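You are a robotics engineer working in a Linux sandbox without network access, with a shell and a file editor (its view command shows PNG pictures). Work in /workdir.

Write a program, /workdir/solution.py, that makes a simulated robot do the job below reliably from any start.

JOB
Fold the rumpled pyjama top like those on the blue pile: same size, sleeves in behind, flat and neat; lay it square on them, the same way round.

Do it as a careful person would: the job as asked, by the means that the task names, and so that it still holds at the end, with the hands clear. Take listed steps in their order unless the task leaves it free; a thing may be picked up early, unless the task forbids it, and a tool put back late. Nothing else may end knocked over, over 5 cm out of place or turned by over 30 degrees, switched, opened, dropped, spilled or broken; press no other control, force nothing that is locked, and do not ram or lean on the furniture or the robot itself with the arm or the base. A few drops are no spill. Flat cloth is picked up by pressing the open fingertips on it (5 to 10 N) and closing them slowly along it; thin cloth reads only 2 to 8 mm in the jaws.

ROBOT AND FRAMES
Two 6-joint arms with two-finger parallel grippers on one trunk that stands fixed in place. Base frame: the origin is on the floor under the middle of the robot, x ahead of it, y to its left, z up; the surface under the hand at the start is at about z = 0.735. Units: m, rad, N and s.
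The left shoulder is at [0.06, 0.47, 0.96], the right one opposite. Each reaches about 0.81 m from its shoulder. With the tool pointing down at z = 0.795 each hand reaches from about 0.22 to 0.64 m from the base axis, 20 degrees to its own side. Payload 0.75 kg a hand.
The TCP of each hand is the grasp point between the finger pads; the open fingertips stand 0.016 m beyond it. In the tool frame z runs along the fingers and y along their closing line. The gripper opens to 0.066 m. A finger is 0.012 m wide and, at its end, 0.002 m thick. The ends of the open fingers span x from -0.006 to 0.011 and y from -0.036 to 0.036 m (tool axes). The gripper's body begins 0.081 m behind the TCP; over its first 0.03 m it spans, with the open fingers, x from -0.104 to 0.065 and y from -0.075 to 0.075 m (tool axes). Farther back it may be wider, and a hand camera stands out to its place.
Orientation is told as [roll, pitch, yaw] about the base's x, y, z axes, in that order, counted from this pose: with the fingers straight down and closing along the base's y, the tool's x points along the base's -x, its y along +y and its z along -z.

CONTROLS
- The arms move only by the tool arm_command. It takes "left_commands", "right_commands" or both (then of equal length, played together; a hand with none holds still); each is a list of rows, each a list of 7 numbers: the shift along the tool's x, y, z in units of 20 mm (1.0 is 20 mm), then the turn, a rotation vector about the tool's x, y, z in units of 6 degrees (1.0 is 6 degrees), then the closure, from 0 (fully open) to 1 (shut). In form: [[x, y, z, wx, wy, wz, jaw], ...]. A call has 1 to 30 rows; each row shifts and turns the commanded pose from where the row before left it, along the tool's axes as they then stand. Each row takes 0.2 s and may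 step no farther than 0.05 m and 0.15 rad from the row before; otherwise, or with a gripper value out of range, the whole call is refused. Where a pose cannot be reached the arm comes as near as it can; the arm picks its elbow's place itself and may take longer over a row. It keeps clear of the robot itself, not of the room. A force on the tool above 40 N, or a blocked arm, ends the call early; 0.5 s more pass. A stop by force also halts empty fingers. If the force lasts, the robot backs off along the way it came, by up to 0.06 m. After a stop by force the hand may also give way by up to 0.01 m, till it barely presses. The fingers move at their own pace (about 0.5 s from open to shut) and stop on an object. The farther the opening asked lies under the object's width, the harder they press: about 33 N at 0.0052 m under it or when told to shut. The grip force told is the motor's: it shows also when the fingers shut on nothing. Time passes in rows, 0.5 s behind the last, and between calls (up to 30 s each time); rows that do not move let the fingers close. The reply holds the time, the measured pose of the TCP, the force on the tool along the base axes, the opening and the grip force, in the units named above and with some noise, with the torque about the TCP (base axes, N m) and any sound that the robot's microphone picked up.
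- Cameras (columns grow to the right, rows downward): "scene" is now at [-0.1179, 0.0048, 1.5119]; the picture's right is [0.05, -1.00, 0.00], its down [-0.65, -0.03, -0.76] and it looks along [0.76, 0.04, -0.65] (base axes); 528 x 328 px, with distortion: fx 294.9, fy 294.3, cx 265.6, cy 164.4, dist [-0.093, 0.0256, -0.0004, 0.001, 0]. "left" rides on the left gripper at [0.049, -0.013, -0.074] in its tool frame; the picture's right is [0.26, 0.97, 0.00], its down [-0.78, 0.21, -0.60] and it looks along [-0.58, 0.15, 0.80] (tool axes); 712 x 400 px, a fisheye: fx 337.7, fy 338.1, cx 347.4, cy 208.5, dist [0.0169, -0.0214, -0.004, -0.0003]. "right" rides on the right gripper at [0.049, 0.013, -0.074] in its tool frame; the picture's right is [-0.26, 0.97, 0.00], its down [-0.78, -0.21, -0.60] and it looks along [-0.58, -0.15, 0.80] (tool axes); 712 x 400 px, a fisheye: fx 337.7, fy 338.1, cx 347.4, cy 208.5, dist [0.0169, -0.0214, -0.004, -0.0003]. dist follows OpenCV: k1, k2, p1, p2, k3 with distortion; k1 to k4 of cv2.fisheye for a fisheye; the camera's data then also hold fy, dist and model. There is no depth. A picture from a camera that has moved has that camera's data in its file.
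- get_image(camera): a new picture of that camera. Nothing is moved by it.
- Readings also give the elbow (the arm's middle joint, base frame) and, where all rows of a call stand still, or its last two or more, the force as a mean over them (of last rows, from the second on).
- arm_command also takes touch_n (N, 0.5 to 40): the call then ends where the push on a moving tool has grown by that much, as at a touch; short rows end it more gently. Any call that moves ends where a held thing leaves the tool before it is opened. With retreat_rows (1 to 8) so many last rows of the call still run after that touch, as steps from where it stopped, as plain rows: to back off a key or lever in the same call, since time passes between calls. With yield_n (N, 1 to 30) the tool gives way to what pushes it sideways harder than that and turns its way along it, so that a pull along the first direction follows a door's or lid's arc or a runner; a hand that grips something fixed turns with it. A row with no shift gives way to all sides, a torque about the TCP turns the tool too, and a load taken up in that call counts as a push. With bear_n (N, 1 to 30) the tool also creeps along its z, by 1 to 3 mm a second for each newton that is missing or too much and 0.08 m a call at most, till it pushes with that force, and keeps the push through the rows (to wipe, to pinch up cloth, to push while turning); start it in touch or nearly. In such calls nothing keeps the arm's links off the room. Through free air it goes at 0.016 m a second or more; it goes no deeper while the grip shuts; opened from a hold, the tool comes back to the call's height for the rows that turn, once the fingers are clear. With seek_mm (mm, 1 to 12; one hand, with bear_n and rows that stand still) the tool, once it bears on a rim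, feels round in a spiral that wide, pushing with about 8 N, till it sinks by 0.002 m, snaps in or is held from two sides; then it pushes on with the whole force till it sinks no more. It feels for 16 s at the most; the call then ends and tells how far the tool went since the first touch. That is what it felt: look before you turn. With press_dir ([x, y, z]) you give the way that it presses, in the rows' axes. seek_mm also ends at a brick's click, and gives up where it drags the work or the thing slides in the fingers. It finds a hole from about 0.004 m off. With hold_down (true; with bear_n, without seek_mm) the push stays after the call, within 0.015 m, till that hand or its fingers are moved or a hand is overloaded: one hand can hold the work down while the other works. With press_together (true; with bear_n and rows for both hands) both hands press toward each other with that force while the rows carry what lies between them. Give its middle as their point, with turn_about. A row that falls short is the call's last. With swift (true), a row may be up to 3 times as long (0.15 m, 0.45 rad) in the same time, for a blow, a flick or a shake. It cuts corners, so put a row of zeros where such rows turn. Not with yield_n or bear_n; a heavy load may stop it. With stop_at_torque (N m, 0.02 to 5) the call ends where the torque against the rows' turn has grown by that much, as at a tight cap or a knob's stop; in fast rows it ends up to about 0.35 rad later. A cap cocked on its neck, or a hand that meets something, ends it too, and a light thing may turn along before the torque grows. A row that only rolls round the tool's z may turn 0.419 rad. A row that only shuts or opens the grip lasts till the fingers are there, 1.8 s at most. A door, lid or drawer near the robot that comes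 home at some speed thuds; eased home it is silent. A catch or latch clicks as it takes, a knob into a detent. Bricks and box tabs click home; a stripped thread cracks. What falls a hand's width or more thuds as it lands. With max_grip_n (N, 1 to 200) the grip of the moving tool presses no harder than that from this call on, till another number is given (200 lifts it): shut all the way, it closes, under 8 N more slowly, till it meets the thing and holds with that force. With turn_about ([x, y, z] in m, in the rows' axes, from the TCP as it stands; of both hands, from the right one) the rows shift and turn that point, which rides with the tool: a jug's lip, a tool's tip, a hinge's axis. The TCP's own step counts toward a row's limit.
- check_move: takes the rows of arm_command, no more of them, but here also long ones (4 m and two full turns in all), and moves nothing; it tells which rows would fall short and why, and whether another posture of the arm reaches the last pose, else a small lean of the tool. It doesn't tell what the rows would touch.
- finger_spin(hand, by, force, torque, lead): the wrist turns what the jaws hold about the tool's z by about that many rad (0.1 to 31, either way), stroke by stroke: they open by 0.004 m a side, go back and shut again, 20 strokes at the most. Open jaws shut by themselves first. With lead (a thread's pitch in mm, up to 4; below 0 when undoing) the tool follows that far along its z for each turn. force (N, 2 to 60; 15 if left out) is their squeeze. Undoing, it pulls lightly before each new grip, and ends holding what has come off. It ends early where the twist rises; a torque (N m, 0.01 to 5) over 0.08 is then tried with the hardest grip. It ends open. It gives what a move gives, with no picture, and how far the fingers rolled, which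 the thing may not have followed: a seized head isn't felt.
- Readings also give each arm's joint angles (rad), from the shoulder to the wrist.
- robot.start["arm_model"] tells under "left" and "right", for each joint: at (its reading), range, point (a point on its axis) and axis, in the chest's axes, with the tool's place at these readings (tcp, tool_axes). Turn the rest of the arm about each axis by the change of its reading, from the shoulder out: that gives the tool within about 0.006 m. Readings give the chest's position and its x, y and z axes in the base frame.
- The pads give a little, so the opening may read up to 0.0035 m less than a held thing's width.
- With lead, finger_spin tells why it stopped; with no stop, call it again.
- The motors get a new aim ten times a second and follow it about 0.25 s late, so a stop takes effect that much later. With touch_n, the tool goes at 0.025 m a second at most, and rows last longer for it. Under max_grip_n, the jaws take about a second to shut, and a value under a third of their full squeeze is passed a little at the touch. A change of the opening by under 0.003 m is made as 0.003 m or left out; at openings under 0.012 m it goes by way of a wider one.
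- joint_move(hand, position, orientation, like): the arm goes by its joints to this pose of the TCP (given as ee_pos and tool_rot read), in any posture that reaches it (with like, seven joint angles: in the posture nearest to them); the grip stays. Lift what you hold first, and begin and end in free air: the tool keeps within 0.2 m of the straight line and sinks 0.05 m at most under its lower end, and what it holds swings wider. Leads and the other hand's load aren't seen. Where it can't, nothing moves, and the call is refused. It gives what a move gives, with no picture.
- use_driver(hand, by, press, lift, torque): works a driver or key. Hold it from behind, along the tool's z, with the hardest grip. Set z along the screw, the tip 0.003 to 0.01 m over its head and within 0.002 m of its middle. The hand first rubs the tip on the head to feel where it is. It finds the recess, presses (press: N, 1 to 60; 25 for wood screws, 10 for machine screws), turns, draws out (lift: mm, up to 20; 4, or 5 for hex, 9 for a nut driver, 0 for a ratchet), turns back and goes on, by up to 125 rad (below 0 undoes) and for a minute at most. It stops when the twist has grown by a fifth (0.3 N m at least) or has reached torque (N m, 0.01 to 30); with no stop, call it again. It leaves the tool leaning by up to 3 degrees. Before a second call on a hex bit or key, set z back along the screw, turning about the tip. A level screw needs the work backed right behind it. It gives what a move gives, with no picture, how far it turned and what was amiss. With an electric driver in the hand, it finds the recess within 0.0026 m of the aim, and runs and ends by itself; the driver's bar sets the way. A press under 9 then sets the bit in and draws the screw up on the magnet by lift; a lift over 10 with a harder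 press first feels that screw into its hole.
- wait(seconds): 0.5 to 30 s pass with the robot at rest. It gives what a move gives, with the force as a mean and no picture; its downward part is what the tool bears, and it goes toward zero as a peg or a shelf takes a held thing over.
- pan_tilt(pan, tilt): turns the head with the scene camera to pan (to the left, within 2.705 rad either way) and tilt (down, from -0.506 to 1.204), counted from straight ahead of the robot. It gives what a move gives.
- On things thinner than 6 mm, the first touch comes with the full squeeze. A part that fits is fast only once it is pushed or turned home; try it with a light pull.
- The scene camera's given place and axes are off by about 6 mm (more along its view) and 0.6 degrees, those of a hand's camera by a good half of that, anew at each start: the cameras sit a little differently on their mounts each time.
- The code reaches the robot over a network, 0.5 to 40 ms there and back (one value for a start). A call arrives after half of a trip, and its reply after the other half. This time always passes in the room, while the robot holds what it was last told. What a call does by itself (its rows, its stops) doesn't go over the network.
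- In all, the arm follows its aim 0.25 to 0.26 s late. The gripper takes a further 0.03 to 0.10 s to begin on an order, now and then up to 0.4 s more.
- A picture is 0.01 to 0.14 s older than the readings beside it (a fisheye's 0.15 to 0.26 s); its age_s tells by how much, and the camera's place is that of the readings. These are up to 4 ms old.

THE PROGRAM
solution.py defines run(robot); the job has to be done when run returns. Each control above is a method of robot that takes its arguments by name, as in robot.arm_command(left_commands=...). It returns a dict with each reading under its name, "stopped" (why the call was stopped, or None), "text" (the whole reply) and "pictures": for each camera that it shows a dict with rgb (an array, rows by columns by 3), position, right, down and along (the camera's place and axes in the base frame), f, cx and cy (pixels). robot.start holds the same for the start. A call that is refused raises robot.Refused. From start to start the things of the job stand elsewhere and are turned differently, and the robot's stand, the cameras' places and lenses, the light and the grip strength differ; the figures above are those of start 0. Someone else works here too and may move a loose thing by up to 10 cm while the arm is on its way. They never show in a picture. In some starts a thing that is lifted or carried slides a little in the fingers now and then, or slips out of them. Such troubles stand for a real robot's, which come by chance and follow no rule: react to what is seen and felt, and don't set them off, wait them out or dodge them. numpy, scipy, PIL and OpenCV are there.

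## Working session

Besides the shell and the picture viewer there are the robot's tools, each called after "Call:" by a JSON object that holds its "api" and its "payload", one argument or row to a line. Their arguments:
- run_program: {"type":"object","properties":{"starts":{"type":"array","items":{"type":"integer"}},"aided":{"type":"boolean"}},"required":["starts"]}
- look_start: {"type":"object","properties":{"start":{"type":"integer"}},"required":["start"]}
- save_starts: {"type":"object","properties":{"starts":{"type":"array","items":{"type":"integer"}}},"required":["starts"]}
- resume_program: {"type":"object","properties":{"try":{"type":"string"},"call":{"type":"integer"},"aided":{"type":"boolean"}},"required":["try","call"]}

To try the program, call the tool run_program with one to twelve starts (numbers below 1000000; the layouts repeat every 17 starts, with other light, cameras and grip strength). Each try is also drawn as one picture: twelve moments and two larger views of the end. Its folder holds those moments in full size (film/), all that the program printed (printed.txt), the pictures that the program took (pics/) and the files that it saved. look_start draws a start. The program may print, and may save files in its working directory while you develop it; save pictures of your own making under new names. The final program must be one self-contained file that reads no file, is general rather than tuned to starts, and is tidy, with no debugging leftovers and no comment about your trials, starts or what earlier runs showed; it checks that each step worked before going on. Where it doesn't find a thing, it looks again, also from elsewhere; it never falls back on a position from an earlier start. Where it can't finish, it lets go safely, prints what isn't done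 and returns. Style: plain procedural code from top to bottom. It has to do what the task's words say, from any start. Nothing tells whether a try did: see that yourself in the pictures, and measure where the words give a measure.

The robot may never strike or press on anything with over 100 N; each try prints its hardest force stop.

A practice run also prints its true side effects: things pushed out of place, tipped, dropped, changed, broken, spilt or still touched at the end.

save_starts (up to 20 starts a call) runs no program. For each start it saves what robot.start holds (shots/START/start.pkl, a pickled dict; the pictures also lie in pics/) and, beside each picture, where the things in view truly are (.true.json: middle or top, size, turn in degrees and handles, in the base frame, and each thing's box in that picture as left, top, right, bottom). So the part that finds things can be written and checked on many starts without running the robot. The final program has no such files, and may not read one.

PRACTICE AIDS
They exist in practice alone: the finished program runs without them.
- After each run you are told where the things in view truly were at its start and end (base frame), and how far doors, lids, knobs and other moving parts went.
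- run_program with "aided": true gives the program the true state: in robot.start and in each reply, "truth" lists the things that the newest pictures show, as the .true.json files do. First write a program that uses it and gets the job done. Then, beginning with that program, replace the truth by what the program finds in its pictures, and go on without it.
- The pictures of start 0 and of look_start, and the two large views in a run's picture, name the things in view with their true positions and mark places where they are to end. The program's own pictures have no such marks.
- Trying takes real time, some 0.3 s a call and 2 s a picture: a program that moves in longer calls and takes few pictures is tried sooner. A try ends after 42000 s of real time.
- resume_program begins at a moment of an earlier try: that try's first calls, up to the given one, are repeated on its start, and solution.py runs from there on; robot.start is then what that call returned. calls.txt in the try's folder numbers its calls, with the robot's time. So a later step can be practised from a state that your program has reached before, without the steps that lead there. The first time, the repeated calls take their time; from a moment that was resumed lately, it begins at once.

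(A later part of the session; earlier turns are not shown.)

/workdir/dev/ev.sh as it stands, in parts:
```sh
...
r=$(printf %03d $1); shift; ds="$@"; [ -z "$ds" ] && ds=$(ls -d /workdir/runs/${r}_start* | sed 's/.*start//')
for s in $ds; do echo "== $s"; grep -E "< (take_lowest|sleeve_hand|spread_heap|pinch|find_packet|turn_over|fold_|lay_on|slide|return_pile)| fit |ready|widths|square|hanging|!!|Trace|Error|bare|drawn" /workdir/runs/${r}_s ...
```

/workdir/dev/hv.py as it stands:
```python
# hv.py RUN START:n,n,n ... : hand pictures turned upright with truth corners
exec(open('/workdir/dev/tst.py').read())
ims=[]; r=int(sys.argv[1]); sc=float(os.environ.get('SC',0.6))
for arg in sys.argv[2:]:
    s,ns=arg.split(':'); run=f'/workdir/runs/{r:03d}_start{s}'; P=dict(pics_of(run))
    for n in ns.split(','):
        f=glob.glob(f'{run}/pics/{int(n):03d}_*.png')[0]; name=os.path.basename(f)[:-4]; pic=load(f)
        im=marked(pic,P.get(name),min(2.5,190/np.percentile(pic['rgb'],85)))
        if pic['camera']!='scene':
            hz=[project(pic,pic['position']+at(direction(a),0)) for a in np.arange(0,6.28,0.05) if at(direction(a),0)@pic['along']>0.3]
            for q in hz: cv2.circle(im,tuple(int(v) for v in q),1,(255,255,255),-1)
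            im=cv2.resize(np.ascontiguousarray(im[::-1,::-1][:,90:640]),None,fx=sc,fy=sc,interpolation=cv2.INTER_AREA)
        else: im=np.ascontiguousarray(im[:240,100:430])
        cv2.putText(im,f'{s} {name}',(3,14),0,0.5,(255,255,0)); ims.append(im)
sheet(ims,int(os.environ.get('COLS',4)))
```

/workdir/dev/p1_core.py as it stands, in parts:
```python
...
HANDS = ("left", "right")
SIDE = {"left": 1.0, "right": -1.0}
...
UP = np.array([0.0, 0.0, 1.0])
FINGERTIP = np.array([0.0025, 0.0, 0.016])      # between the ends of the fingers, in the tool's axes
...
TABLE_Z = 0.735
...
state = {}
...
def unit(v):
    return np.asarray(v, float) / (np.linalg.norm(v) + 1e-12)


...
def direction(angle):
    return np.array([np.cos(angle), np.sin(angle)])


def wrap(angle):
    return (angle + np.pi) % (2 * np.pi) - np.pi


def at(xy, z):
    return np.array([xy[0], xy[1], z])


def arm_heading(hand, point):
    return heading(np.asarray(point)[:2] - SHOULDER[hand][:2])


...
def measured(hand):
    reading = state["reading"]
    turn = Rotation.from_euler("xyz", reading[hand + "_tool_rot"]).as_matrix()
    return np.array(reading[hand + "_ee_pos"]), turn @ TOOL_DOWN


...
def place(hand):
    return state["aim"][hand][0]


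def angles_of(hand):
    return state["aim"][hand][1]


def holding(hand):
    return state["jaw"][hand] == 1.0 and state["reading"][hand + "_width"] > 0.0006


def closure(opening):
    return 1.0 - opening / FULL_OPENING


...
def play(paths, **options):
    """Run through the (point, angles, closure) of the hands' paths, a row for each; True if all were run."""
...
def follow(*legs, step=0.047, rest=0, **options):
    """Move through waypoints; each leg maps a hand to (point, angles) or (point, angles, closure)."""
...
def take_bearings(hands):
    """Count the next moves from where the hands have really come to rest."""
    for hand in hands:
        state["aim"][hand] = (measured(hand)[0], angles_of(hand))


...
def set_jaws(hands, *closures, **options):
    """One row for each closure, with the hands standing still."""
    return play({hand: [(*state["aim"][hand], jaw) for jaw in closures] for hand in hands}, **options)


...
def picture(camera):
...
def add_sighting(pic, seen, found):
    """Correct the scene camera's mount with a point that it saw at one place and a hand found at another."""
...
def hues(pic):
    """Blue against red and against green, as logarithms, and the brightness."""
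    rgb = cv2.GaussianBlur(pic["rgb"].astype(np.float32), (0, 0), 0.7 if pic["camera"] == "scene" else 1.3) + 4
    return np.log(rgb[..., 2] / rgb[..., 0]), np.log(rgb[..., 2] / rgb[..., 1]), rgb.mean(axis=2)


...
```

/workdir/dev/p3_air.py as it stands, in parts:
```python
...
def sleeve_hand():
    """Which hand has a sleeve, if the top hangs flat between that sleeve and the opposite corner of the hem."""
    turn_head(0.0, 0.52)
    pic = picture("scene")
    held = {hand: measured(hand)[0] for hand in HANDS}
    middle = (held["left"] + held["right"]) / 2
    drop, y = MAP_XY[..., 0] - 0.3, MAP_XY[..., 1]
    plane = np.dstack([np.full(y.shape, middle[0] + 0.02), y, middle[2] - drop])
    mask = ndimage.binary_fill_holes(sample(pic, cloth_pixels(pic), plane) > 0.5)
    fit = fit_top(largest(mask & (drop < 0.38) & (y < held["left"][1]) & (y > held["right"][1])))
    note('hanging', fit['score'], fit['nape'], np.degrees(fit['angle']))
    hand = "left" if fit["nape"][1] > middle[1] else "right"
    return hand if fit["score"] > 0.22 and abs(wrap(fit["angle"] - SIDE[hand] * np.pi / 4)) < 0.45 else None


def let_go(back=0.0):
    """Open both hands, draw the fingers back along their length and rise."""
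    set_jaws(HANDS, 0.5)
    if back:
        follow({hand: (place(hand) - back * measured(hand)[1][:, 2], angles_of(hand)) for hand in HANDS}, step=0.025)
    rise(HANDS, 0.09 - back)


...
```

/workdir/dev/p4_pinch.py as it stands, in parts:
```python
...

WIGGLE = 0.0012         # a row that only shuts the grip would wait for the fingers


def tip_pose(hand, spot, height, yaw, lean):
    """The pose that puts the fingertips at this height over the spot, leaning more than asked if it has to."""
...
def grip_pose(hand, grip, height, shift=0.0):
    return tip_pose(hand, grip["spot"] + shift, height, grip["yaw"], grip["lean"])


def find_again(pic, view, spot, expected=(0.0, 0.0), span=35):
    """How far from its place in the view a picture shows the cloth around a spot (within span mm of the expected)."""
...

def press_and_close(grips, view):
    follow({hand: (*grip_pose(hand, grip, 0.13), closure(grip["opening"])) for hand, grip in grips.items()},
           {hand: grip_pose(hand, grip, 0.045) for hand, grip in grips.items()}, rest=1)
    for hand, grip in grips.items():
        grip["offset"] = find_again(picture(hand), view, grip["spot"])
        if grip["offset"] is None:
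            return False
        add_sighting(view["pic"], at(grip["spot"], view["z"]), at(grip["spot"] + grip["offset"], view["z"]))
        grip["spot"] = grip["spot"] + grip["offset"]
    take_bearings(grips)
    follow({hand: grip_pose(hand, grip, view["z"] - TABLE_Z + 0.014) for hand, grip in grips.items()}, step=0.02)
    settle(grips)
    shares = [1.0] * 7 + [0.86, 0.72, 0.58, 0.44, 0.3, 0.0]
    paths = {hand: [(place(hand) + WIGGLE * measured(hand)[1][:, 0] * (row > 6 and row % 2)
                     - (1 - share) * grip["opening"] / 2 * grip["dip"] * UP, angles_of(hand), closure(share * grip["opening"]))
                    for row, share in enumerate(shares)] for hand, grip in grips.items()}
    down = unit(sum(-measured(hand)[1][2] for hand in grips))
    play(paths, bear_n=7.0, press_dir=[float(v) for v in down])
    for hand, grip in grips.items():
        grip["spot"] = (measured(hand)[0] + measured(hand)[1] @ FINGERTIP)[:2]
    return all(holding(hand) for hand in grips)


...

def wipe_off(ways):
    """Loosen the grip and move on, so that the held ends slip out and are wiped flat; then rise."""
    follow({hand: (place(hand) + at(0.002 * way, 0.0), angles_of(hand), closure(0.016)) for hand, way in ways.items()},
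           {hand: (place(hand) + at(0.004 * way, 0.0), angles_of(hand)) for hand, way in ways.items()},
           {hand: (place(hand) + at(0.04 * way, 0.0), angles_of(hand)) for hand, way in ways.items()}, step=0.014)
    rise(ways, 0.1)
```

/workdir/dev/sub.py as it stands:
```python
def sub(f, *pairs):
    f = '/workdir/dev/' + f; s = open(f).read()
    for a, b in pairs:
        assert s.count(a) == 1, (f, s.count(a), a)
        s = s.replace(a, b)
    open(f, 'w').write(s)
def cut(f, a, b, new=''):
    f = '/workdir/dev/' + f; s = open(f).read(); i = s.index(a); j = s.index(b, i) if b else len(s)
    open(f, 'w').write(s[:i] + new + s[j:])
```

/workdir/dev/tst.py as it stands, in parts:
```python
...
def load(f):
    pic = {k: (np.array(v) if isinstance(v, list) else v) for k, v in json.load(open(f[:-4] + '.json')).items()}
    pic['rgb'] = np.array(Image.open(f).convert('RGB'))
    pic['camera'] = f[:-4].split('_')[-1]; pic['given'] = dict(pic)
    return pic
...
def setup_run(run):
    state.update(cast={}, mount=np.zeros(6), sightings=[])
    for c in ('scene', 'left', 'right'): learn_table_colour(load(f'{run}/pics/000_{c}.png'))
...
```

```bash
cd /workdir/dev && python3 air2.py 32; for s in 2 5 7; do echo == $s; grep -E "pic \['[0-9]+_scene|< (pick_heap|take_lowest|sleeve_hand|spread|find_lowest)|hanging|!!" /workdir/runs/032_start$s/log.txt | sed -E 's/ pile.*//; s/^ *([0-9]+)\.[0-9] +[0-9]+/\1/; s/  +/ /g' | cut -c1-190; done
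```

```text
== 032_start0
25.4 r 014,016,018 true 3 (451 13 1124) est (8 0 0) tcp (6 -7 27) w 1.9
40.4 l 029,031,033 true 1 (382 -101 1054) est (4 -3 4) tcp (-3 0 33) w 2.2
== 032_start13
24.5 r 014,016,018 true 3 (415 3 1107) est (-19 14 -1) tcp (-23 9 28) w 3.0
43.3 l 029,031,033 true 1 (385 -113 1046) est (6 -4 0) tcp (5 0 32) w 2.5
== 032_start2
29.7 r 014,016,018 true 0 (438 -30 1222) est (8 3 4) tcp (7 -3 29) w 3.6
46.9 l 030,032,034 true 2 (424 -26 1094) est (0 -6 9) tcp (-2 1 39) w 3.9
61.8 r 046,048,050,052 true 0 (423 -22 1029) est (4 -7 10) tcp (1 -11 41) w 2.4
109.1 r 080,082,084 true 2 (415 -15 1044) est (16 -6 6) tcp (13 -8 33) w 3.9
127.1 l 095,097,099 true 0 (443 -129 1045) est (-2 10 9) tcp (-7 13 42) w 2.7
== 032_start5
29.8 r 014,016,018 true 3 (406 -14 1113) est (6 33 14) tcp (1 29 45) w 0.7
45.2 l 029,031,033 true 1 (416 -152 1064) est (16 -7 5) tcp (15 -1 27) w 2.0
83.1 r 058,060,062 true 3 (491 -37 1150) est (-11 10 11) tcp (-13 10 20) w 1.8
96.3 l 074,076,078 true 1 (354 -62 1022) est (-48 -65 -55) tcp (-49 -60 -22) w 0.0
107.2 l 087,089,091 true 1 (354 -63 1022) est (-48 -75 -59) tcp (-54 -61 -12) w 0.0
119.0 l 099,101,103 true 1 (352 -66 1022) est (-45 -77 -57) tcp (-46 -79 -27) w 0.0
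== 032_start7
25.8 r 014,016,018 true 3 (420 3 1152) est (-13 26 1) tcp (-15 23 21) w 1.8
42.1 l 030,032,034,037 true 1 (428 -109 1049) est (8 38 -23) tcp (4 43 1) w 0.0
54.5 l 046,048,050,053 true 1 (423 -104 1048) est (9 37 -22) tcp (0 50 21) w 2.9
72.5 r 066,068,070 true 3 (396 -37 1074) est (-17 23 1) tcp (-19 19 20) w 2.0
91.0 l 084,086,088,091 true 1 (394 -53 1041) est (3 28 -21) tcp (-1 32 4) w 0.0
103.3 l 099,101,103,106 true 1 (394 -53 1041) est (4 28 -21) tcp (-5 42 22) w 1.4
122.3 r 120,122,124 true 0 (381 76 1022) est (-17 1 6) tcp (-22 -3 28) w 1.4
== 032_start8
29.4 r 014,016,018 true 3 (392 2 1130) est (0 4 3) tcp (-2 2 32) w 3.5
43.2 l 030,032,034 true 1 (377 -97 1031) est (-17 -17 -6) tcp (-20 -11 18) w 2.0
== 2
3 #3 pic ['003_scene'] [[0.438, 0.03, 0.738], [0.488, 0.065, 0.737], [0.525, 0.002, 0.736], [0.427, 0.168, 0.737]] [0.526, 0.1, 0.737] 0.22
15 < pick_heap () -> left
18 #10 pic ['012_scene'] [[0.438, -0.03, 1.222], [0.458, -0.021, 1.325], [0.475, -0.05, 1.303], [0.474, 0.004, 1.228]] [0.49, 0.0, 1.34] 0.12
22 < find_lowest (left) -> [ 0.446 -0.027 1.226]
29 < take_lowest (left) -> 0.169
35 #23 pic ['028_scene'] [[0.406, -0.088, 1.481], [0.459, -0.129, 1.364], [0.424, -0.033, 1.094], [0.42, -0.086, 1.48]] [0.444, -0.12, 1.294] 0.09
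39 < find_lowest (right) -> [ 0.424 -0.032 1.103]
46 < take_lowest (right) -> 0.378
54 #36 pic ['044_scene'] [[0.425, -0.019, 1.028], [0.457, -0.042, 1.2], [0.434, 0.02, 1.474], [0.428, 0.048, 1.067]] [0.452, -0.04, 1.31] 0.09
58 < find_lowest (left) -> [ 0.427 -0.029 1.039]
61 < take_lowest (left) -> 0.435
64 #48 pic ['057_scene'] [[0.505, -0.273, 1.194], [0.543, -0.14, 1.22], [0.518, 0.197, 1.178], [0.515, -0.145, 0.918]] [0.518, 0.097, 1.019] 0.17
64 hanging 0.5188679245283019 [0.491 0.1 ] 42.82421026997128
64 < sleeve_hand () -> left
78 < spread_heap () -> False
83 #57 pic ['069_scene'] [[0.425, 0.01, 0.822], [0.356, 0.02, 0.753], [0.352, 0.116, 0.736], [0.478, 0.027, 0.736]] [0.421, -0.027, 0.737] 0.14
95 < pick_heap () -> left
98 #64 pic ['078_scene'] [[0.399, 0.027, 1.414], [0.354, 0.023, 1.137], [0.414, -0.015, 1.044], [0.484, 0.052, 1.29]] [0.421, 0.03, 1.181] 0.11
102 < find_lowest (left) -> [ 0.431 -0.021 1.05 ]
109 < take_lowest (left) -> 0.331
116 #77 pic ['093_scene'] [[0.415, -0.092, 1.041], [0.428, -0.028, 1.205], [0.412, -0.086, 1.467], [0.379, -0.06, 1.079]] [0.384, -0.128, 1.318] 0.12
119 < find_lowest (right) -> [ 0.441 -0.119 1.054]
127 < take_lowest (right) -> 0.414
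129 #87 pic ['104_scene'] [[0.5, 0.198, 1.184], [0.53, -0.005, 1.035], [0.493, -0.272, 1.189], [0.475, 0.114, 0.998]] [0.472, -0.143, 1.06] 0.21
129 hanging 0.419811320754717 [ 0.483 -0.142] 323.73833924626797
129 < sleeve_hand () -> right
137 < spread_heap () -> True
141 #93 pic ['111_scene'] [[0.524, 0.165, 0.741], [0.539, -0.114, 0.74], [0.231, -0.275, 0.748], [0.552, 0.006, 0.736]] [0.416, -0.205, 0.737] 0.47
141 #94 pic ['112_scene'] [[0.524, 0.165, 0.741], [0.539, -0.114, 0.74], [0.231, -0.275, 0.748], [0.552, 0.006, 0.736]] [0.416, -0.205, 0.737] 0.47
== 5
4 #3 pic ['003_scene'] [[0.44, 0.014, 0.738], [0.478, 0.062, 0.737], [0.531, 0.012, 0.736], [0.39, 0.143, 0.737]] [0.505, 0.106, 0.737] 0.22
20 < pick_heap () -> left
22 #10 pic ['012_scene'] [[0.412, -0.021, 1.397], [0.447, -0.013, 1.343], [0.422, -0.06, 1.322], [0.406, -0.014, 1.113]] [0.478, 0.019, 1.236] 0.11
26 < find_lowest (left) -> [0.412 0.019 1.127]
29 < take_lowest (left) -> 0.238
36 #23 pic ['027_scene'] [[0.41, -0.061, 1.222], [0.411, -0.164, 1.066], [0.465, -0.07, 1.097], [0.403, -0.118, 1.454]] [0.46, -0.164, 1.324] 0.14
40 < find_lowest (right) -> [ 0.432 -0.159 1.069]
45 < take_lowest (right) -> 0.414
55 < spread_heap () -> False
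60 #39 pic ['047_scene'] [[0.428, -0.016, 0.753], [0.408, -0.077, 0.809], [0.48, -0.078, 0.741], [0.355, -0.086, 0.736]] [0.445, -0.106, 0.737] 0.15
72 < pick_heap () -> left
75 #46 pic ['056_scene'] [[0.383, 0.052, 1.212], [0.413, 0.044, 1.377], [0.476, 0.039, 1.302], [0.492, -0.039, 1.15]] [0.389, -0.001, 1.222] 0.12
79 < find_lowest (left) -> [ 0.48 -0.027 1.161]
83 < take_lowest (left) -> 0.246
90 #60 pic ['072_scene'] [[0.421, -0.101, 1.181], [0.358, -0.05, 1.022], [0.44, -0.104, 1.035], [0.425, -0.093, 1.468]] [0.363, -0.125, 1.269] 0.12
93 < find_lowest (right) -> [ 0.306 -0.127 0.967]
100 #71 pic ['085_scene'] [[0.428, -0.102, 1.181], [0.354, -0.063, 1.022], [0.451, -0.106, 1.035], [0.425, -0.093, 1.468]] [0.371, -0.133, 1.268] 0.13
104 < find_lowest (right) -> [ 0.306 -0.138 0.963]
111 #82 pic ['097_scene'] [[0.428, -0.102, 1.181], [0.352, -0.065, 1.022], [0.45, -0.106, 1.035], [0.425, -0.093, 1.468]] [0.372, -0.135, 1.268] 0.13
115 < find_lowest (right) -> [ 0.307 -0.143 0.965]
121 < take_lowest (right) -> None
130 < spread_heap () -> False
134 #98 pic ['116_scene'] [[0.42, -0.081, 0.744], [0.369, -0.021, 0.736], [0.428, -0.087, 0.736], [0.356, -0.027, 0.785]] [0.391, -0.062, 0.768] 0.17
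== 7
4 #3 pic ['003_scene'] [[0.462, 0.107, 0.738], [0.521, 0.126, 0.737], [0.537, 0.054, 0.736], [0.494, 0.242, 0.737]] [0.567, 0.147, 0.737] 0.22
15 < pick_heap () -> left
18 #10 pic ['012_scene'] [[0.359, 0.021, 1.208], [0.398, -0.031, 1.331], [0.385, -0.059, 1.301], [0.419, 0.003, 1.152]] [0.424, -0.016, 1.289] 0.12
22 < find_lowest (left) -> [0.407 0.029 1.153]
25 < take_lowest (left) -> 0.223
32 #24 pic ['028_scene'] [[0.377, -0.098, 1.208], [0.435, -0.112, 1.049], [0.433, -0.073, 1.087], [0.406, -0.112, 1.468]] [0.486, -0.127, 1.332] 0.11
38 < find_lowest (right) -> [ 0.436 -0.071 1.026]
45 #38 pic ['044_scene'] [[0.372, -0.106, 1.209], [0.423, -0.105, 1.048], [0.422, -0.068, 1.087], [0.406, -0.112, 1.468]] [0.488, -0.12, 1.33] 0.11
50 < find_lowest (right) -> [ 0.432 -0.067 1.026]
54 < take_lowest (right) -> 0.431
57 #50 pic ['058_scene'] [[0.518, -0.024, 1.026], [0.521, 0.192, 1.198], [0.495, 0.19, 1.243], [0.488, -0.293, 1.194]] [0.541, -0.064, 1.189] 0.24
57 hanging 0.3867924528301887 [ 0.073 -0.148] 216.08742077833105
57 < sleeve_hand () -> None
65 #55 pic ['064_scene'] [[0.426, 0.1, 1.246], [0.417, 0.037, 1.497], [0.381, 0.045, 1.524], [0.395, -0.042, 1.074]] [0.458, 0.037, 1.316] 0.1
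69 < find_lowest (left) -> [ 0.379 -0.014 1.075]
72 < take_lowest (left) -> 0.407
75 #66 pic ['076_scene'] [[0.518, -0.041, 1.023], [0.522, 0.178, 1.191], [0.496, 0.178, 1.236], [0.505, -0.275, 1.201]] [0.534, -0.067, 1.165] 0.25
75 hanging 0.3113207547169811 [ 0.058 -0.161] 213.86683905974766
75 < sleeve_hand () -> None
83 #71 pic ['082_scene'] [[0.472, -0.051, 1.211], [0.392, -0.053, 1.041], [0.405, -0.034, 1.076], [0.417, -0.095, 1.477]] [0.447, -0.078, 1.315] 0.11
88 < find_lowest (right) -> [ 0.397 -0.025 1.02 ]
94 #84 pic ['097_scene'] [[0.471, -0.045, 1.212], [0.394, -0.053, 1.041], [0.404, -0.033, 1.076], [0.417, -0.095, 1.477]] [0.447, -0.075, 1.316] 0.11
99 < find_lowest (right) -> [ 0.398 -0.025 1.02 ]
103 < take_lowest (right) -> 0.441
106 #97 pic ['112_scene'] [[0.49, -0.201, 0.931], [0.48, 0.093, 0.933], [0.497, 0.179, 1.235], [0.506, -0.288, 1.192]] [0.532, -0.067, 1.171] 0.17
106 hanging 0.4386792452830189 [ 0.203 -0.069] 183.8280053500435
106 < sleeve_hand () -> None
113 #102 pic ['118_scene'] [[0.382, 0.063, 1.021], [0.449, 0.08, 1.189], [0.384, 0.036, 1.527], [0.38, -0.044, 1.049]] [0.448, 0.044, 1.289] 0.11
118 < find_lowest (left) -> [0.364 0.077 1.028]
122 < take_lowest (left) -> 0.453
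125 #113 pic ['130_scene'] [[0.515, -0.268, 1.188], [0.469, -0.094, 1.018], [0.499, 0.181, 1.227], [0.493, -0.288, 1.255]] [0.553, -0.051, 1.149] 0.26
125 hanging 0.25943396226415094 [ 0.36 -0.233] 289.24279855096165
125 < sleeve_hand () -> right
133 < spread_heap () -> True
137 #119 pic ['137_scene'] [[0.285, -0.197, 0.732], [0.483, -0.108, 0.74], [0.531, 0.191, 0.738], [0.273, -0.19, 0.755]] [0.491, -0.048, 0.749] 0.38
137 #120 pic ['138_scene'] [[0.285, -0.197, 0.732], [0.483, -0.108, 0.74], [0.531, 0.191, 0.738], [0.273, -0.19, 0.755]] [0.491, -0.048, 0.749] 0.38
```

```bash
cd /workdir/dev && COLS=5 python3 hv.py 32 5:27,29,31,33,72 5:74,76,78 7:28,30,32,34,37,58,112,130 2:104,111 2:57 7:137
```

```text
(960, 1650, 3)
```

View /workdir/pics/a.png

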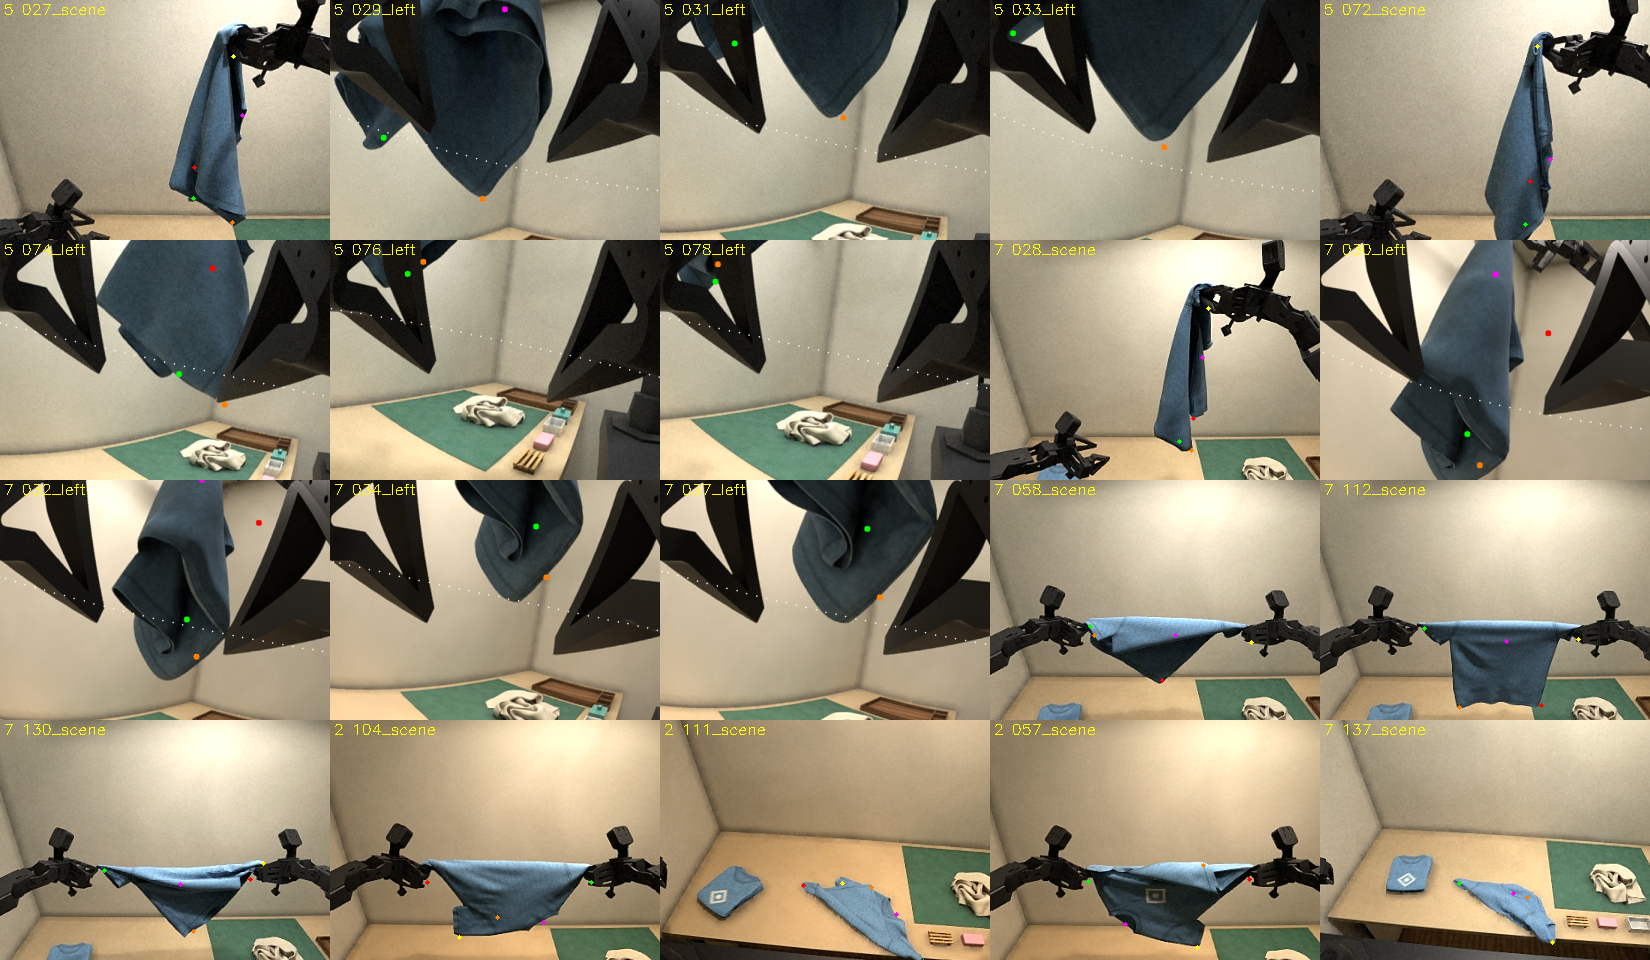

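```bash
cd /workdir/dev && COLS=5 python3 fits.py 32 2:135:145 0:50:60 8:50:60 13:50:60 7:130:140 0:100:145 8:80:125 13:80:125 8:140:175
```

```text
(855, 1600, 3)
```

View /workdir/pics/a.png

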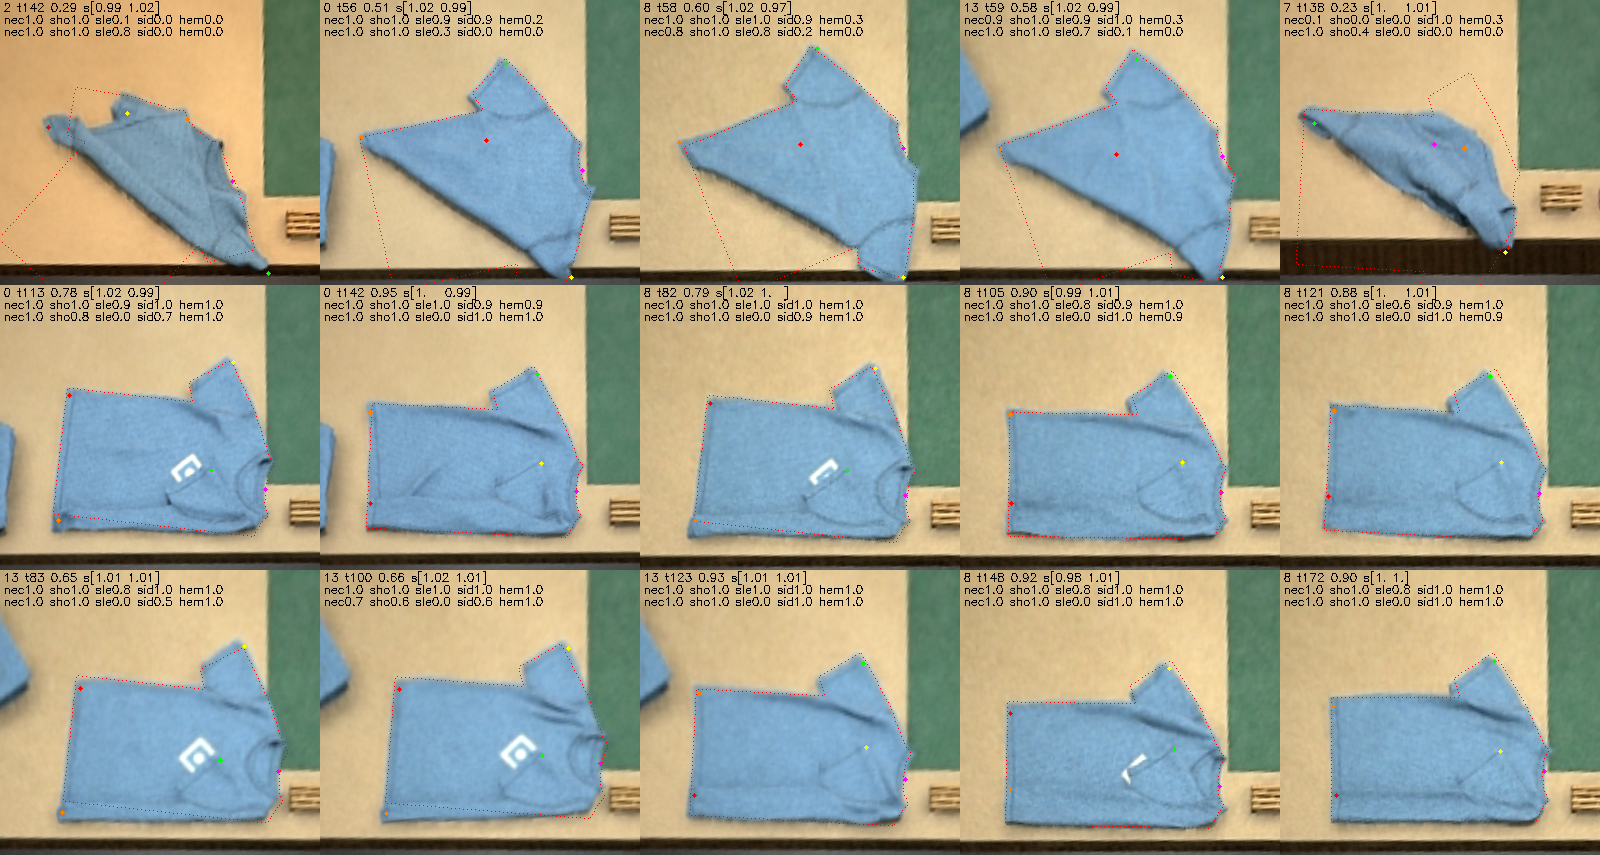

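```bash
cd /workdir/dev && mkdir -p old/v8 && cp p*.py old/v8/ && cat sub.py build.sh && grep -h "out of reach" /workdir/runs/032_start13/log.txt | cut -c150-600
python3 - <<'E'
from sub import *
import inspect
print(inspect.getsource(sub))
E
cat x12.py; sed -n 1,80p tst.py
```

```text
def sub(f, *pairs):
    f = '/workdir/dev/' + f; s = open(f).read()
    for a, b in pairs:
        assert s.count(a) == 1, (f, s.count(a), a)
        s = s.replace(a, b)
    open(f, 'w').write(s)
def cut(f, a, b, new=''):
    f = '/workdir/dev/' + f; s = open(f).read(); i = s.index(a); j = s.index(b, i) if b else len(s)
    open(f, 'w').write(s[:i] + new + s[j:])
#!/bin/bash
cd /workdir/dev; cat p[0-8]_*.py "$@" hooks.py > ../solution.py; python3 -m py_compile ../solution.py
 q4=-0.5 !! right hand out of reach, approached as far as the arm can: row 7 (row 7: joint 2 at its end (1 is at the shoulder); short by 0.0 m and 0.0 rad)
def sub(f, *pairs):
    f = '/workdir/dev/' + f; s = open(f).read()
    for a, b in pairs:
        assert s.count(a) == 1, (f, s.count(a), a)
        s = s.replace(a, b)
    open(f, 'w').write(s)

def run(robot):
    begin(robot); rng = np.random.default_rng(1); data = []
    spy = state['robot']; orig = spy.robot.arm_command
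    park()
    for k in range(70):
        leg = {}
        for h in HANDS:
            if k % 3 == 0:
                p = np.array([rng.uniform(0.3, 0.55), SIDE[h] * rng.uniform(0.16, 0.3), rng.uniform(0.86, 0.98)])
                if k % 2: p[:2] = SHOULDER[h][:2] + rng.uniform(0.5, 0.62) * direction(-SIDE[h] * rng.uniform(0.2, 0.55))
                a = np.array([rng.uniform(-0.1, 0.5), rng.uniform(-0.3, 0.3), rng.uniform(-0.9, 0.9)])
            else:
                p = place(h) + rng.normal(0, 0.012, 3); p[2] = max(p[2], 0.85); a = angles_of(h) + rng.normal(0, 0.04, 3)
            leg[h] = (p, a)
        before = {h: (place(h).copy(), angles_of(h).copy()) for h in HANDS}
        paths = {}
        global play
        _play = play
        def rec(p, **o): paths.update(p); return _play(p, **o)
        play = rec
        ok = follow(leg, rest=int(k % 5 == 0) * 3); play = _play
        data.append({h: dict(ok=ok, rest=k % 5 == 0, path=[(before[h][0], tool_axes(h, *before[h]))] + [(q[0], tool_axes(h, q[0], q[1])) for q in paths[h]], meas=measured(h), q=state['reading'][h + '_joint angles']) for h in HANDS})
    _pickle.dump(data, open('data.pkl', 'wb'))
import sys, json, glob, pickle, numpy as np, cv2
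from PIL import Image
np.set_printoptions(precision=3, suppress=True, linewidth=200)
for _f in sorted(glob.glob('/workdir/dev/p[0-9]_*.py')): exec(compile(open(_f).read(), _f, 'exec'))
def load(f):
    pic = {k: (np.array(v) if isinstance(v, list) else v) for k, v in json.load(open(f[:-4] + '.json')).items()}
    pic['rgb'] = np.array(Image.open(f).convert('RGB'))
    pic['camera'] = f[:-4].split('_')[-1]; pic['given'] = dict(pic)
    return pic
def setup(start):
    st = pickle.load(open(f'/workdir/shots/{start}/start.pkl', 'rb'))
    state.update(cast={}, mount=np.zeros(6), sightings=[])
    P = {}
    for c, p in st['pictures'].items():
        P[c] = dict(p, camera=c); learn_table_colour(P[c])
    return P
def sheet(ims, cols, name='a'):
    h, w = max(i.shape[0] for i in ims), max(i.shape[1] for i in ims)
    W = np.zeros((h * ((len(ims) + cols - 1) // cols), w * cols, 3), np.uint8)
    for k, i in enumerate(ims): W[h * (k // cols):h * (k // cols) + i.shape[0], w * (k % cols):w * (k % cols) + i.shape[1]] = i
    Image.fromarray(W).save(f'/workdir/pics/{name}.png'); print(W.shape)
def outline(img, m, col=(255, 0, 0)):
    img = np.ascontiguousarray(img).astype(np.uint8)
    cv2.drawContours(img, cv2.findContours(m.astype(np.uint8), cv2.RETR_LIST, cv2.CHAIN_APPROX_NONE)[0], -1, col, 1)
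    return img
import re, os
def pics_of(run):
    """[(name, truth 5x3 or None)] from a run's log"""
    out = []
    for l in open(run + '/log.txt'):
        m = re.search(r"pic \['(\w+)'\](.*)", l)
        if m:
            nums = [float(x) for x in re.findall(r'-?\d+\.?\d*', m.group(2))]
            out.append((m.group(1), np.array(nums[:15]).reshape(5, 3) if len(nums) >= 15 else None))
    return out
def setup_run(run):
    state.update(cast={}, mount=np.zeros(6), sightings=[])
    for c in ('scene', 'left', 'right'): learn_table_colour(load(f'{run}/pics/000_{c}.png'))
COL = [(255,0,0),(255,128,0),(0,255,0),(255,255,0),(255,0,255)]
def marked(pic, T, gain=1.0):
    im = np.clip(pic['rgb'] * gain, 0, 255).astype(np.uint8).copy()
    if T is not None:
        for k, q in enumerate(project(pic, T)): cv2.circle(im, tuple(int(v) for v in q), 2 if pic['camera'] == 'scene' else 5, COL[k], -1)
    return im
def top_view(pic, T=None, z=0.74, x=(0.2, 0.8), y=(-0.4, 0.3), cell=0.00125):
    g = np.stack(np.meshgrid(np.arange(x[1], x[0], -cell), np.arange(y[1], y[0], -cell), [z], indexing='ij'), -1)[:, :, 0]
    im = sample(pic, pic['rgb'], g); im = np.clip(im * min(2.2, 200 / np.percentile(im, 85)), 0, 255).astype(np.uint8)
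    if T is not None:
        for k, q in enumerate(T): cv2.circle(im, (int((y[1] - q[1]) / cell), int((x[1] - q[0]) / cell)), 3, COL[k], -1)
    return im
def map_image(pic, z=0.738, points=None):
    im = sample(pic, pic['rgb'], map_points(z) if points is None else points)
    return np.clip(im * min(2.5, 200 / np.percentile(im, 88)), 0, 255).astype(np.uint8)
def cellxy(p): return np.round((np.asarray(p)[..., ::-1] - MAP_XY[0, 0, ::-1]) / CELL).astype(np.int32)
def draw_fit(im, fit, folded=(), col=(255, 0, 0)):
    cv2.polylines(im, [cellxy(on_top(fit, [(s * a, b) for s in (1, -1) for (a, b), _ in half_shape(s, folded)[::s]]))], True, col, 1)
def upright(im, text=''):
    im = np.ascontiguousarray(im[::-1, ::-1][50:, 130:520])
    for k, t in enumerate(text.split('\n')): cv2.putText(im, t, (3, 13 + 14 * k), 0, 0.42, (0, 0, 0))
    return im
def shows(fit): return f"{fit['score']:.2f} s{fit['scale'].round(2)}\n" + '\n'.join(' '.join(f"{n[:3]}{fit['shows'].get((n, s), 0):.1f}" for n in ('neck', 'shoulder', 'sleeve', 'side', 'hem')) for s in (1, -1))

def view_of(run, name, z=0.738):
    state.update(pickle.load(open(run + '/state.pkl', 'rb')))
    pic = remounted(load(f'{run}/pics/{name}.png'), state['mount'])
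    mask, blue = cloth_map(pic, z); hidden = pile_shadow(pic, state['pile'], z, 0.012)
    mask = largest(ndimage.binary_opening(mask & ~hidden, np.ones((3, 3))))
    return dict(pic=pic, mask=mask, print=print_map(mask, blue), hidden=hidden, z=z)
```

```bash
cd /workdir/dev && python3 - <<'E'
from sub import *
sub('p1_core.py', ('''    return state["jaw"][hand] == 1.0 and state["reading"][hand + "_width"] > 0.0006
''', '''    return state["jaw"][hand] == 1.0 and thickness < state["reading"][hand + "_width"] < 0.025
'''), ('def holding(hand):', 'def holding(hand, thickness=0.0006):'))
cut('p4_pinch.py', 'def press_and_close', 'def wipe_off', '''def hover(grips, view):
    """Bring the hands over their spots and correct these with the hands' own cameras; False if the cloth has moved."""
    follow({hand: (*grip_pose(hand, grip, 0.13), closure(grip["opening"])) for hand, grip in grips.items()},
           {hand: grip_pose(hand, grip, 0.045) for hand, grip in grips.items()}, rest=1)
    for hand, grip in grips.items():
        grip["offset"] = find_again(picture(hand), view, grip["spot"])
        if grip["offset"] is None:
            return False
        add_sighting(view["pic"], at(grip["spot"], view["z"]), at(grip["spot"] + grip["offset"], view["z"]))
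        grip["spot"] = grip["spot"] + grip["offset"]
    take_bearings(grips)
    return True


def press_and_close(grips, z):
    """Set the open fingertips down on cloth at height z, press and close them slowly."""
    short = {hand: -PRESS_DRIFT * direction(arm_heading(hand, grip["spot"])) for hand, grip in grips.items()}
    follow(*[{hand: (*grip_pose(hand, grip, z - TABLE_Z + height, short[hand]), closure(grip["opening"]))
              for hand, grip in grips.items()} for height in (0.028, -0.001)], step=0.016)
    shares = [1.0] * 5 + [0.86, 0.72, 0.58, 0.44, 0.3, 0.0]
    paths = {hand: [(place(hand) + WIGGLE * measured(hand)[1][:, 0] * (share < 1 and row % 2)
                     - (1 - share) * grip["opening"] / 2 * grip["dip"] * UP, angles_of(hand), closure(share * grip["opening"]))
                    for row, share in enumerate(shares)] for hand, grip in grips.items()}
    down = unit(sum(-measured(hand)[1][2] for hand in grips))
    if not play(paths, bear_n=7.0, press_dir=[float(v) for v in down]):
        set_jaws(grips, 1.0)


def pinch(grips, view, wanted=TWO_LAYERS, needed=0.0006):
    """Pinch the cloth with both hands, once more where less than wanted is caught; rise again if it is less than needed."""
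    if None not in grips.values() and hover(grips, view):
        press_and_close(grips, view["z"])
        lacking = {hand: grip for hand, grip in grips.items() if not holding(hand, wanted)}
        if lacking:
            follow({hand: (place(hand) + 0.003 * UP, angles_of(hand), closure(0.015)) for hand in lacking})
            press_and_close(lacking, view["z"])
        if all(holding(hand, needed) for hand in HANDS):
            for hand, grip in grips.items():
                grip["spot"] = (measured(hand)[0] + measured(hand)[1] @ FINGERTIP)[:2]
            return True
    let_go()
    return False


''')
sub('p4_pinch.py', ('''would wait for the fingers
''', '''would wait for the fingers
PRESS_DRIFT = 0.003     # the soft arm gives way outward when it presses
TWO_LAYERS, BOTH_HALVES = 0.0022, 0.0048    # the least that these read in the jaws, pinched into a ridge
'''))
sub('p3_air.py', ('''fit["score"] > 0.22 and abs(wrap(fit["angle"] - SIDE[hand] * np.pi / 4)) < 0.45''', '''fit["score"] > 0.27 and abs(wrap(fit["angle"] - SIDE[hand] * np.pi / 4)) < 0.3'''))
E
grep -n "lowest_in_scene" -A0 p*.py; grep -E "lowest_from_hand" /workdir/runs/032_start5/log.txt | cut -c1-200 | sed -n 10,14p
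```

```text
p3_air.py:50:def lowest_in_scene(holder):
--
p3_air.py:90:    hand, tip = OTHER[holder], lowest_in_scene(holder)
  91.5   827 < lowest_from_hand (left, [ 0.405 -0.052  0.972], 0.130, -0.005, 0.130, 0.100) -> ([0.288 0.102 1.046], [ 0.306 -0.127  0.967])
  92.8   837 < lowest_from_hand (left, [ 0.306 -0.127  0.967], 0.100, 0.060, 0.035, 0.055) -> ([0.234 0.015 0.978], None)
  93.8   844 < lowest_from_hand (left, [ 0.306 -0.127  0.967], 0.050, 0.010, 0.025, 0.030) -> ([ 0.248 -0.018  0.988], None)
 102.1   904 < lowest_from_hand (left, [ 0.405 -0.066  0.966], 0.130, -0.005, 0.130, 0.100) -> ([0.289 0.092 1.042], [ 0.306 -0.138  0.963])
 103.5   926 < lowest_from_hand (left, [ 0.306 -0.138  0.963], 0.100, 0.060, 0.035, 0.055) -> ([0.233 0.011 0.974], None)
```

```bash
cd /workdir/dev && cat > /tmp/t.py <<'E'
exec(open('/workdir/dev/tst.py').read())
for s,n in ((5,74),(5,29),(7,30),(8,30),(13,29),(0,29),(2,30),(2,95),(0,14),(8,14),(7,14)):
    run=f'/workdir/runs/032_start{s}'; setup_run(run); pic=load(glob.glob(f'{run}/pics/{n:03d}_*.png')[0]); red,green,light=hues(pic); c=state['cast'][pic['camera']]
    blue=ndimage.binary_opening((red>c[0]+0.42)&(green>c[1]+0.1),np.ones((5,5))); lab,k=ndimage.label(blue); out=[]
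    for i in range(1,k+1):
        m=lab==i
        if m.sum()<100: continue
        r=(green[m]-c[1])/(red[m]-c[0]); out.append(f'n{m.sum()} r{np.median(red[m]-c[0]):.2f} ratio{np.percentile(r,[3,50,97]).round(2)} L{np.median(light[m]):.0f}')
    print(s,n,pic['camera'],out)
E
python3 /tmp/t.py
```

```text
5 74 left ['n368 r0.63 ratio[0.18 0.24 0.34] L113', 'n47486 r0.69 ratio[0.45 0.48 0.53] L53']
5 29 left ['n55469 r0.73 ratio[0.41 0.48 0.55] L29', 'n6197 r0.68 ratio[0.42 0.47 0.52] L36', 'n3256 r0.67 ratio[0.42 0.49 0.57] L35']
7 30 left ['n499 r0.45 ratio[0.53 0.63 0.73] L4', 'n54048 r0.70 ratio[0.46 0.5  0.55] L63', 'n250 r0.45 ratio[0.47 0.62 0.75] L4', 'n180 r0.45 ratio[0.55 0.64 0.73] L4', 'n132 r0.45 ratio[0.55 0.63 0.74] L4', 'n118 r0.44 ratio[0.51 0.64 0.73] L4', 'n176 r0.46 ratio[0.42 0.62 0.7 ] L4', 'n475 r0.45 ratio[0.51 0.62 0.73] L4', 'n304 r0.45 ratio[0.51 0.64 0.71] L4', 'n139 r0.46 ratio[0.53 0.62 0.66] L4']
8 30 left ['n134 r0.50 ratio[0.39 0.66 0.82] L5', 'n60410 r0.68 ratio[0.4  0.47 0.53] L40']
13 29 left ['n64174 r0.67 ratio[0.43 0.47 0.54] L41', 'n2144 r0.63 ratio[0.42 0.47 0.52] L41']
0 29 left ['n64176 r0.69 ratio[0.4  0.47 0.6 ] L32']
2 30 left ['n1277 r0.53 ratio[0.52 0.61 0.7 ] L4', 'n2708 r0.54 ratio[0.53 0.61 0.7 ] L4', 'n36857 r0.69 ratio[0.47 0.49 0.53] L38', 'n1872 r0.54 ratio[0.54 0.62 0.71] L4', 'n702 r0.53 ratio[0.52 0.62 0.69] L4']
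2 95 left ['n1309 r0.54 ratio[0.53 0.61 0.73] L4', 'n218 r0.67 ratio[0.15 0.24 0.3 ] L97', 'n2712 r0.54 ratio[0.53 0.62 0.7 ] L4', 'n35423 r0.69 ratio[0.45 0.52 0.58] L39', 'n1889 r0.54 ratio[0.53 0.61 0.7 ] L4', 'n718 r0.54 ratio[0.57 0.62 0.69] L4']
0 14 right ['n35420 r0.65 ratio[0.42 0.47 0.55] L50']
8 14 right ['n36909 r0.71 ratio[0.41 0.49 0.55] L67']
7 14 right ['n47770 r0.66 ratio[0.39 0.47 0.56] L43']
```

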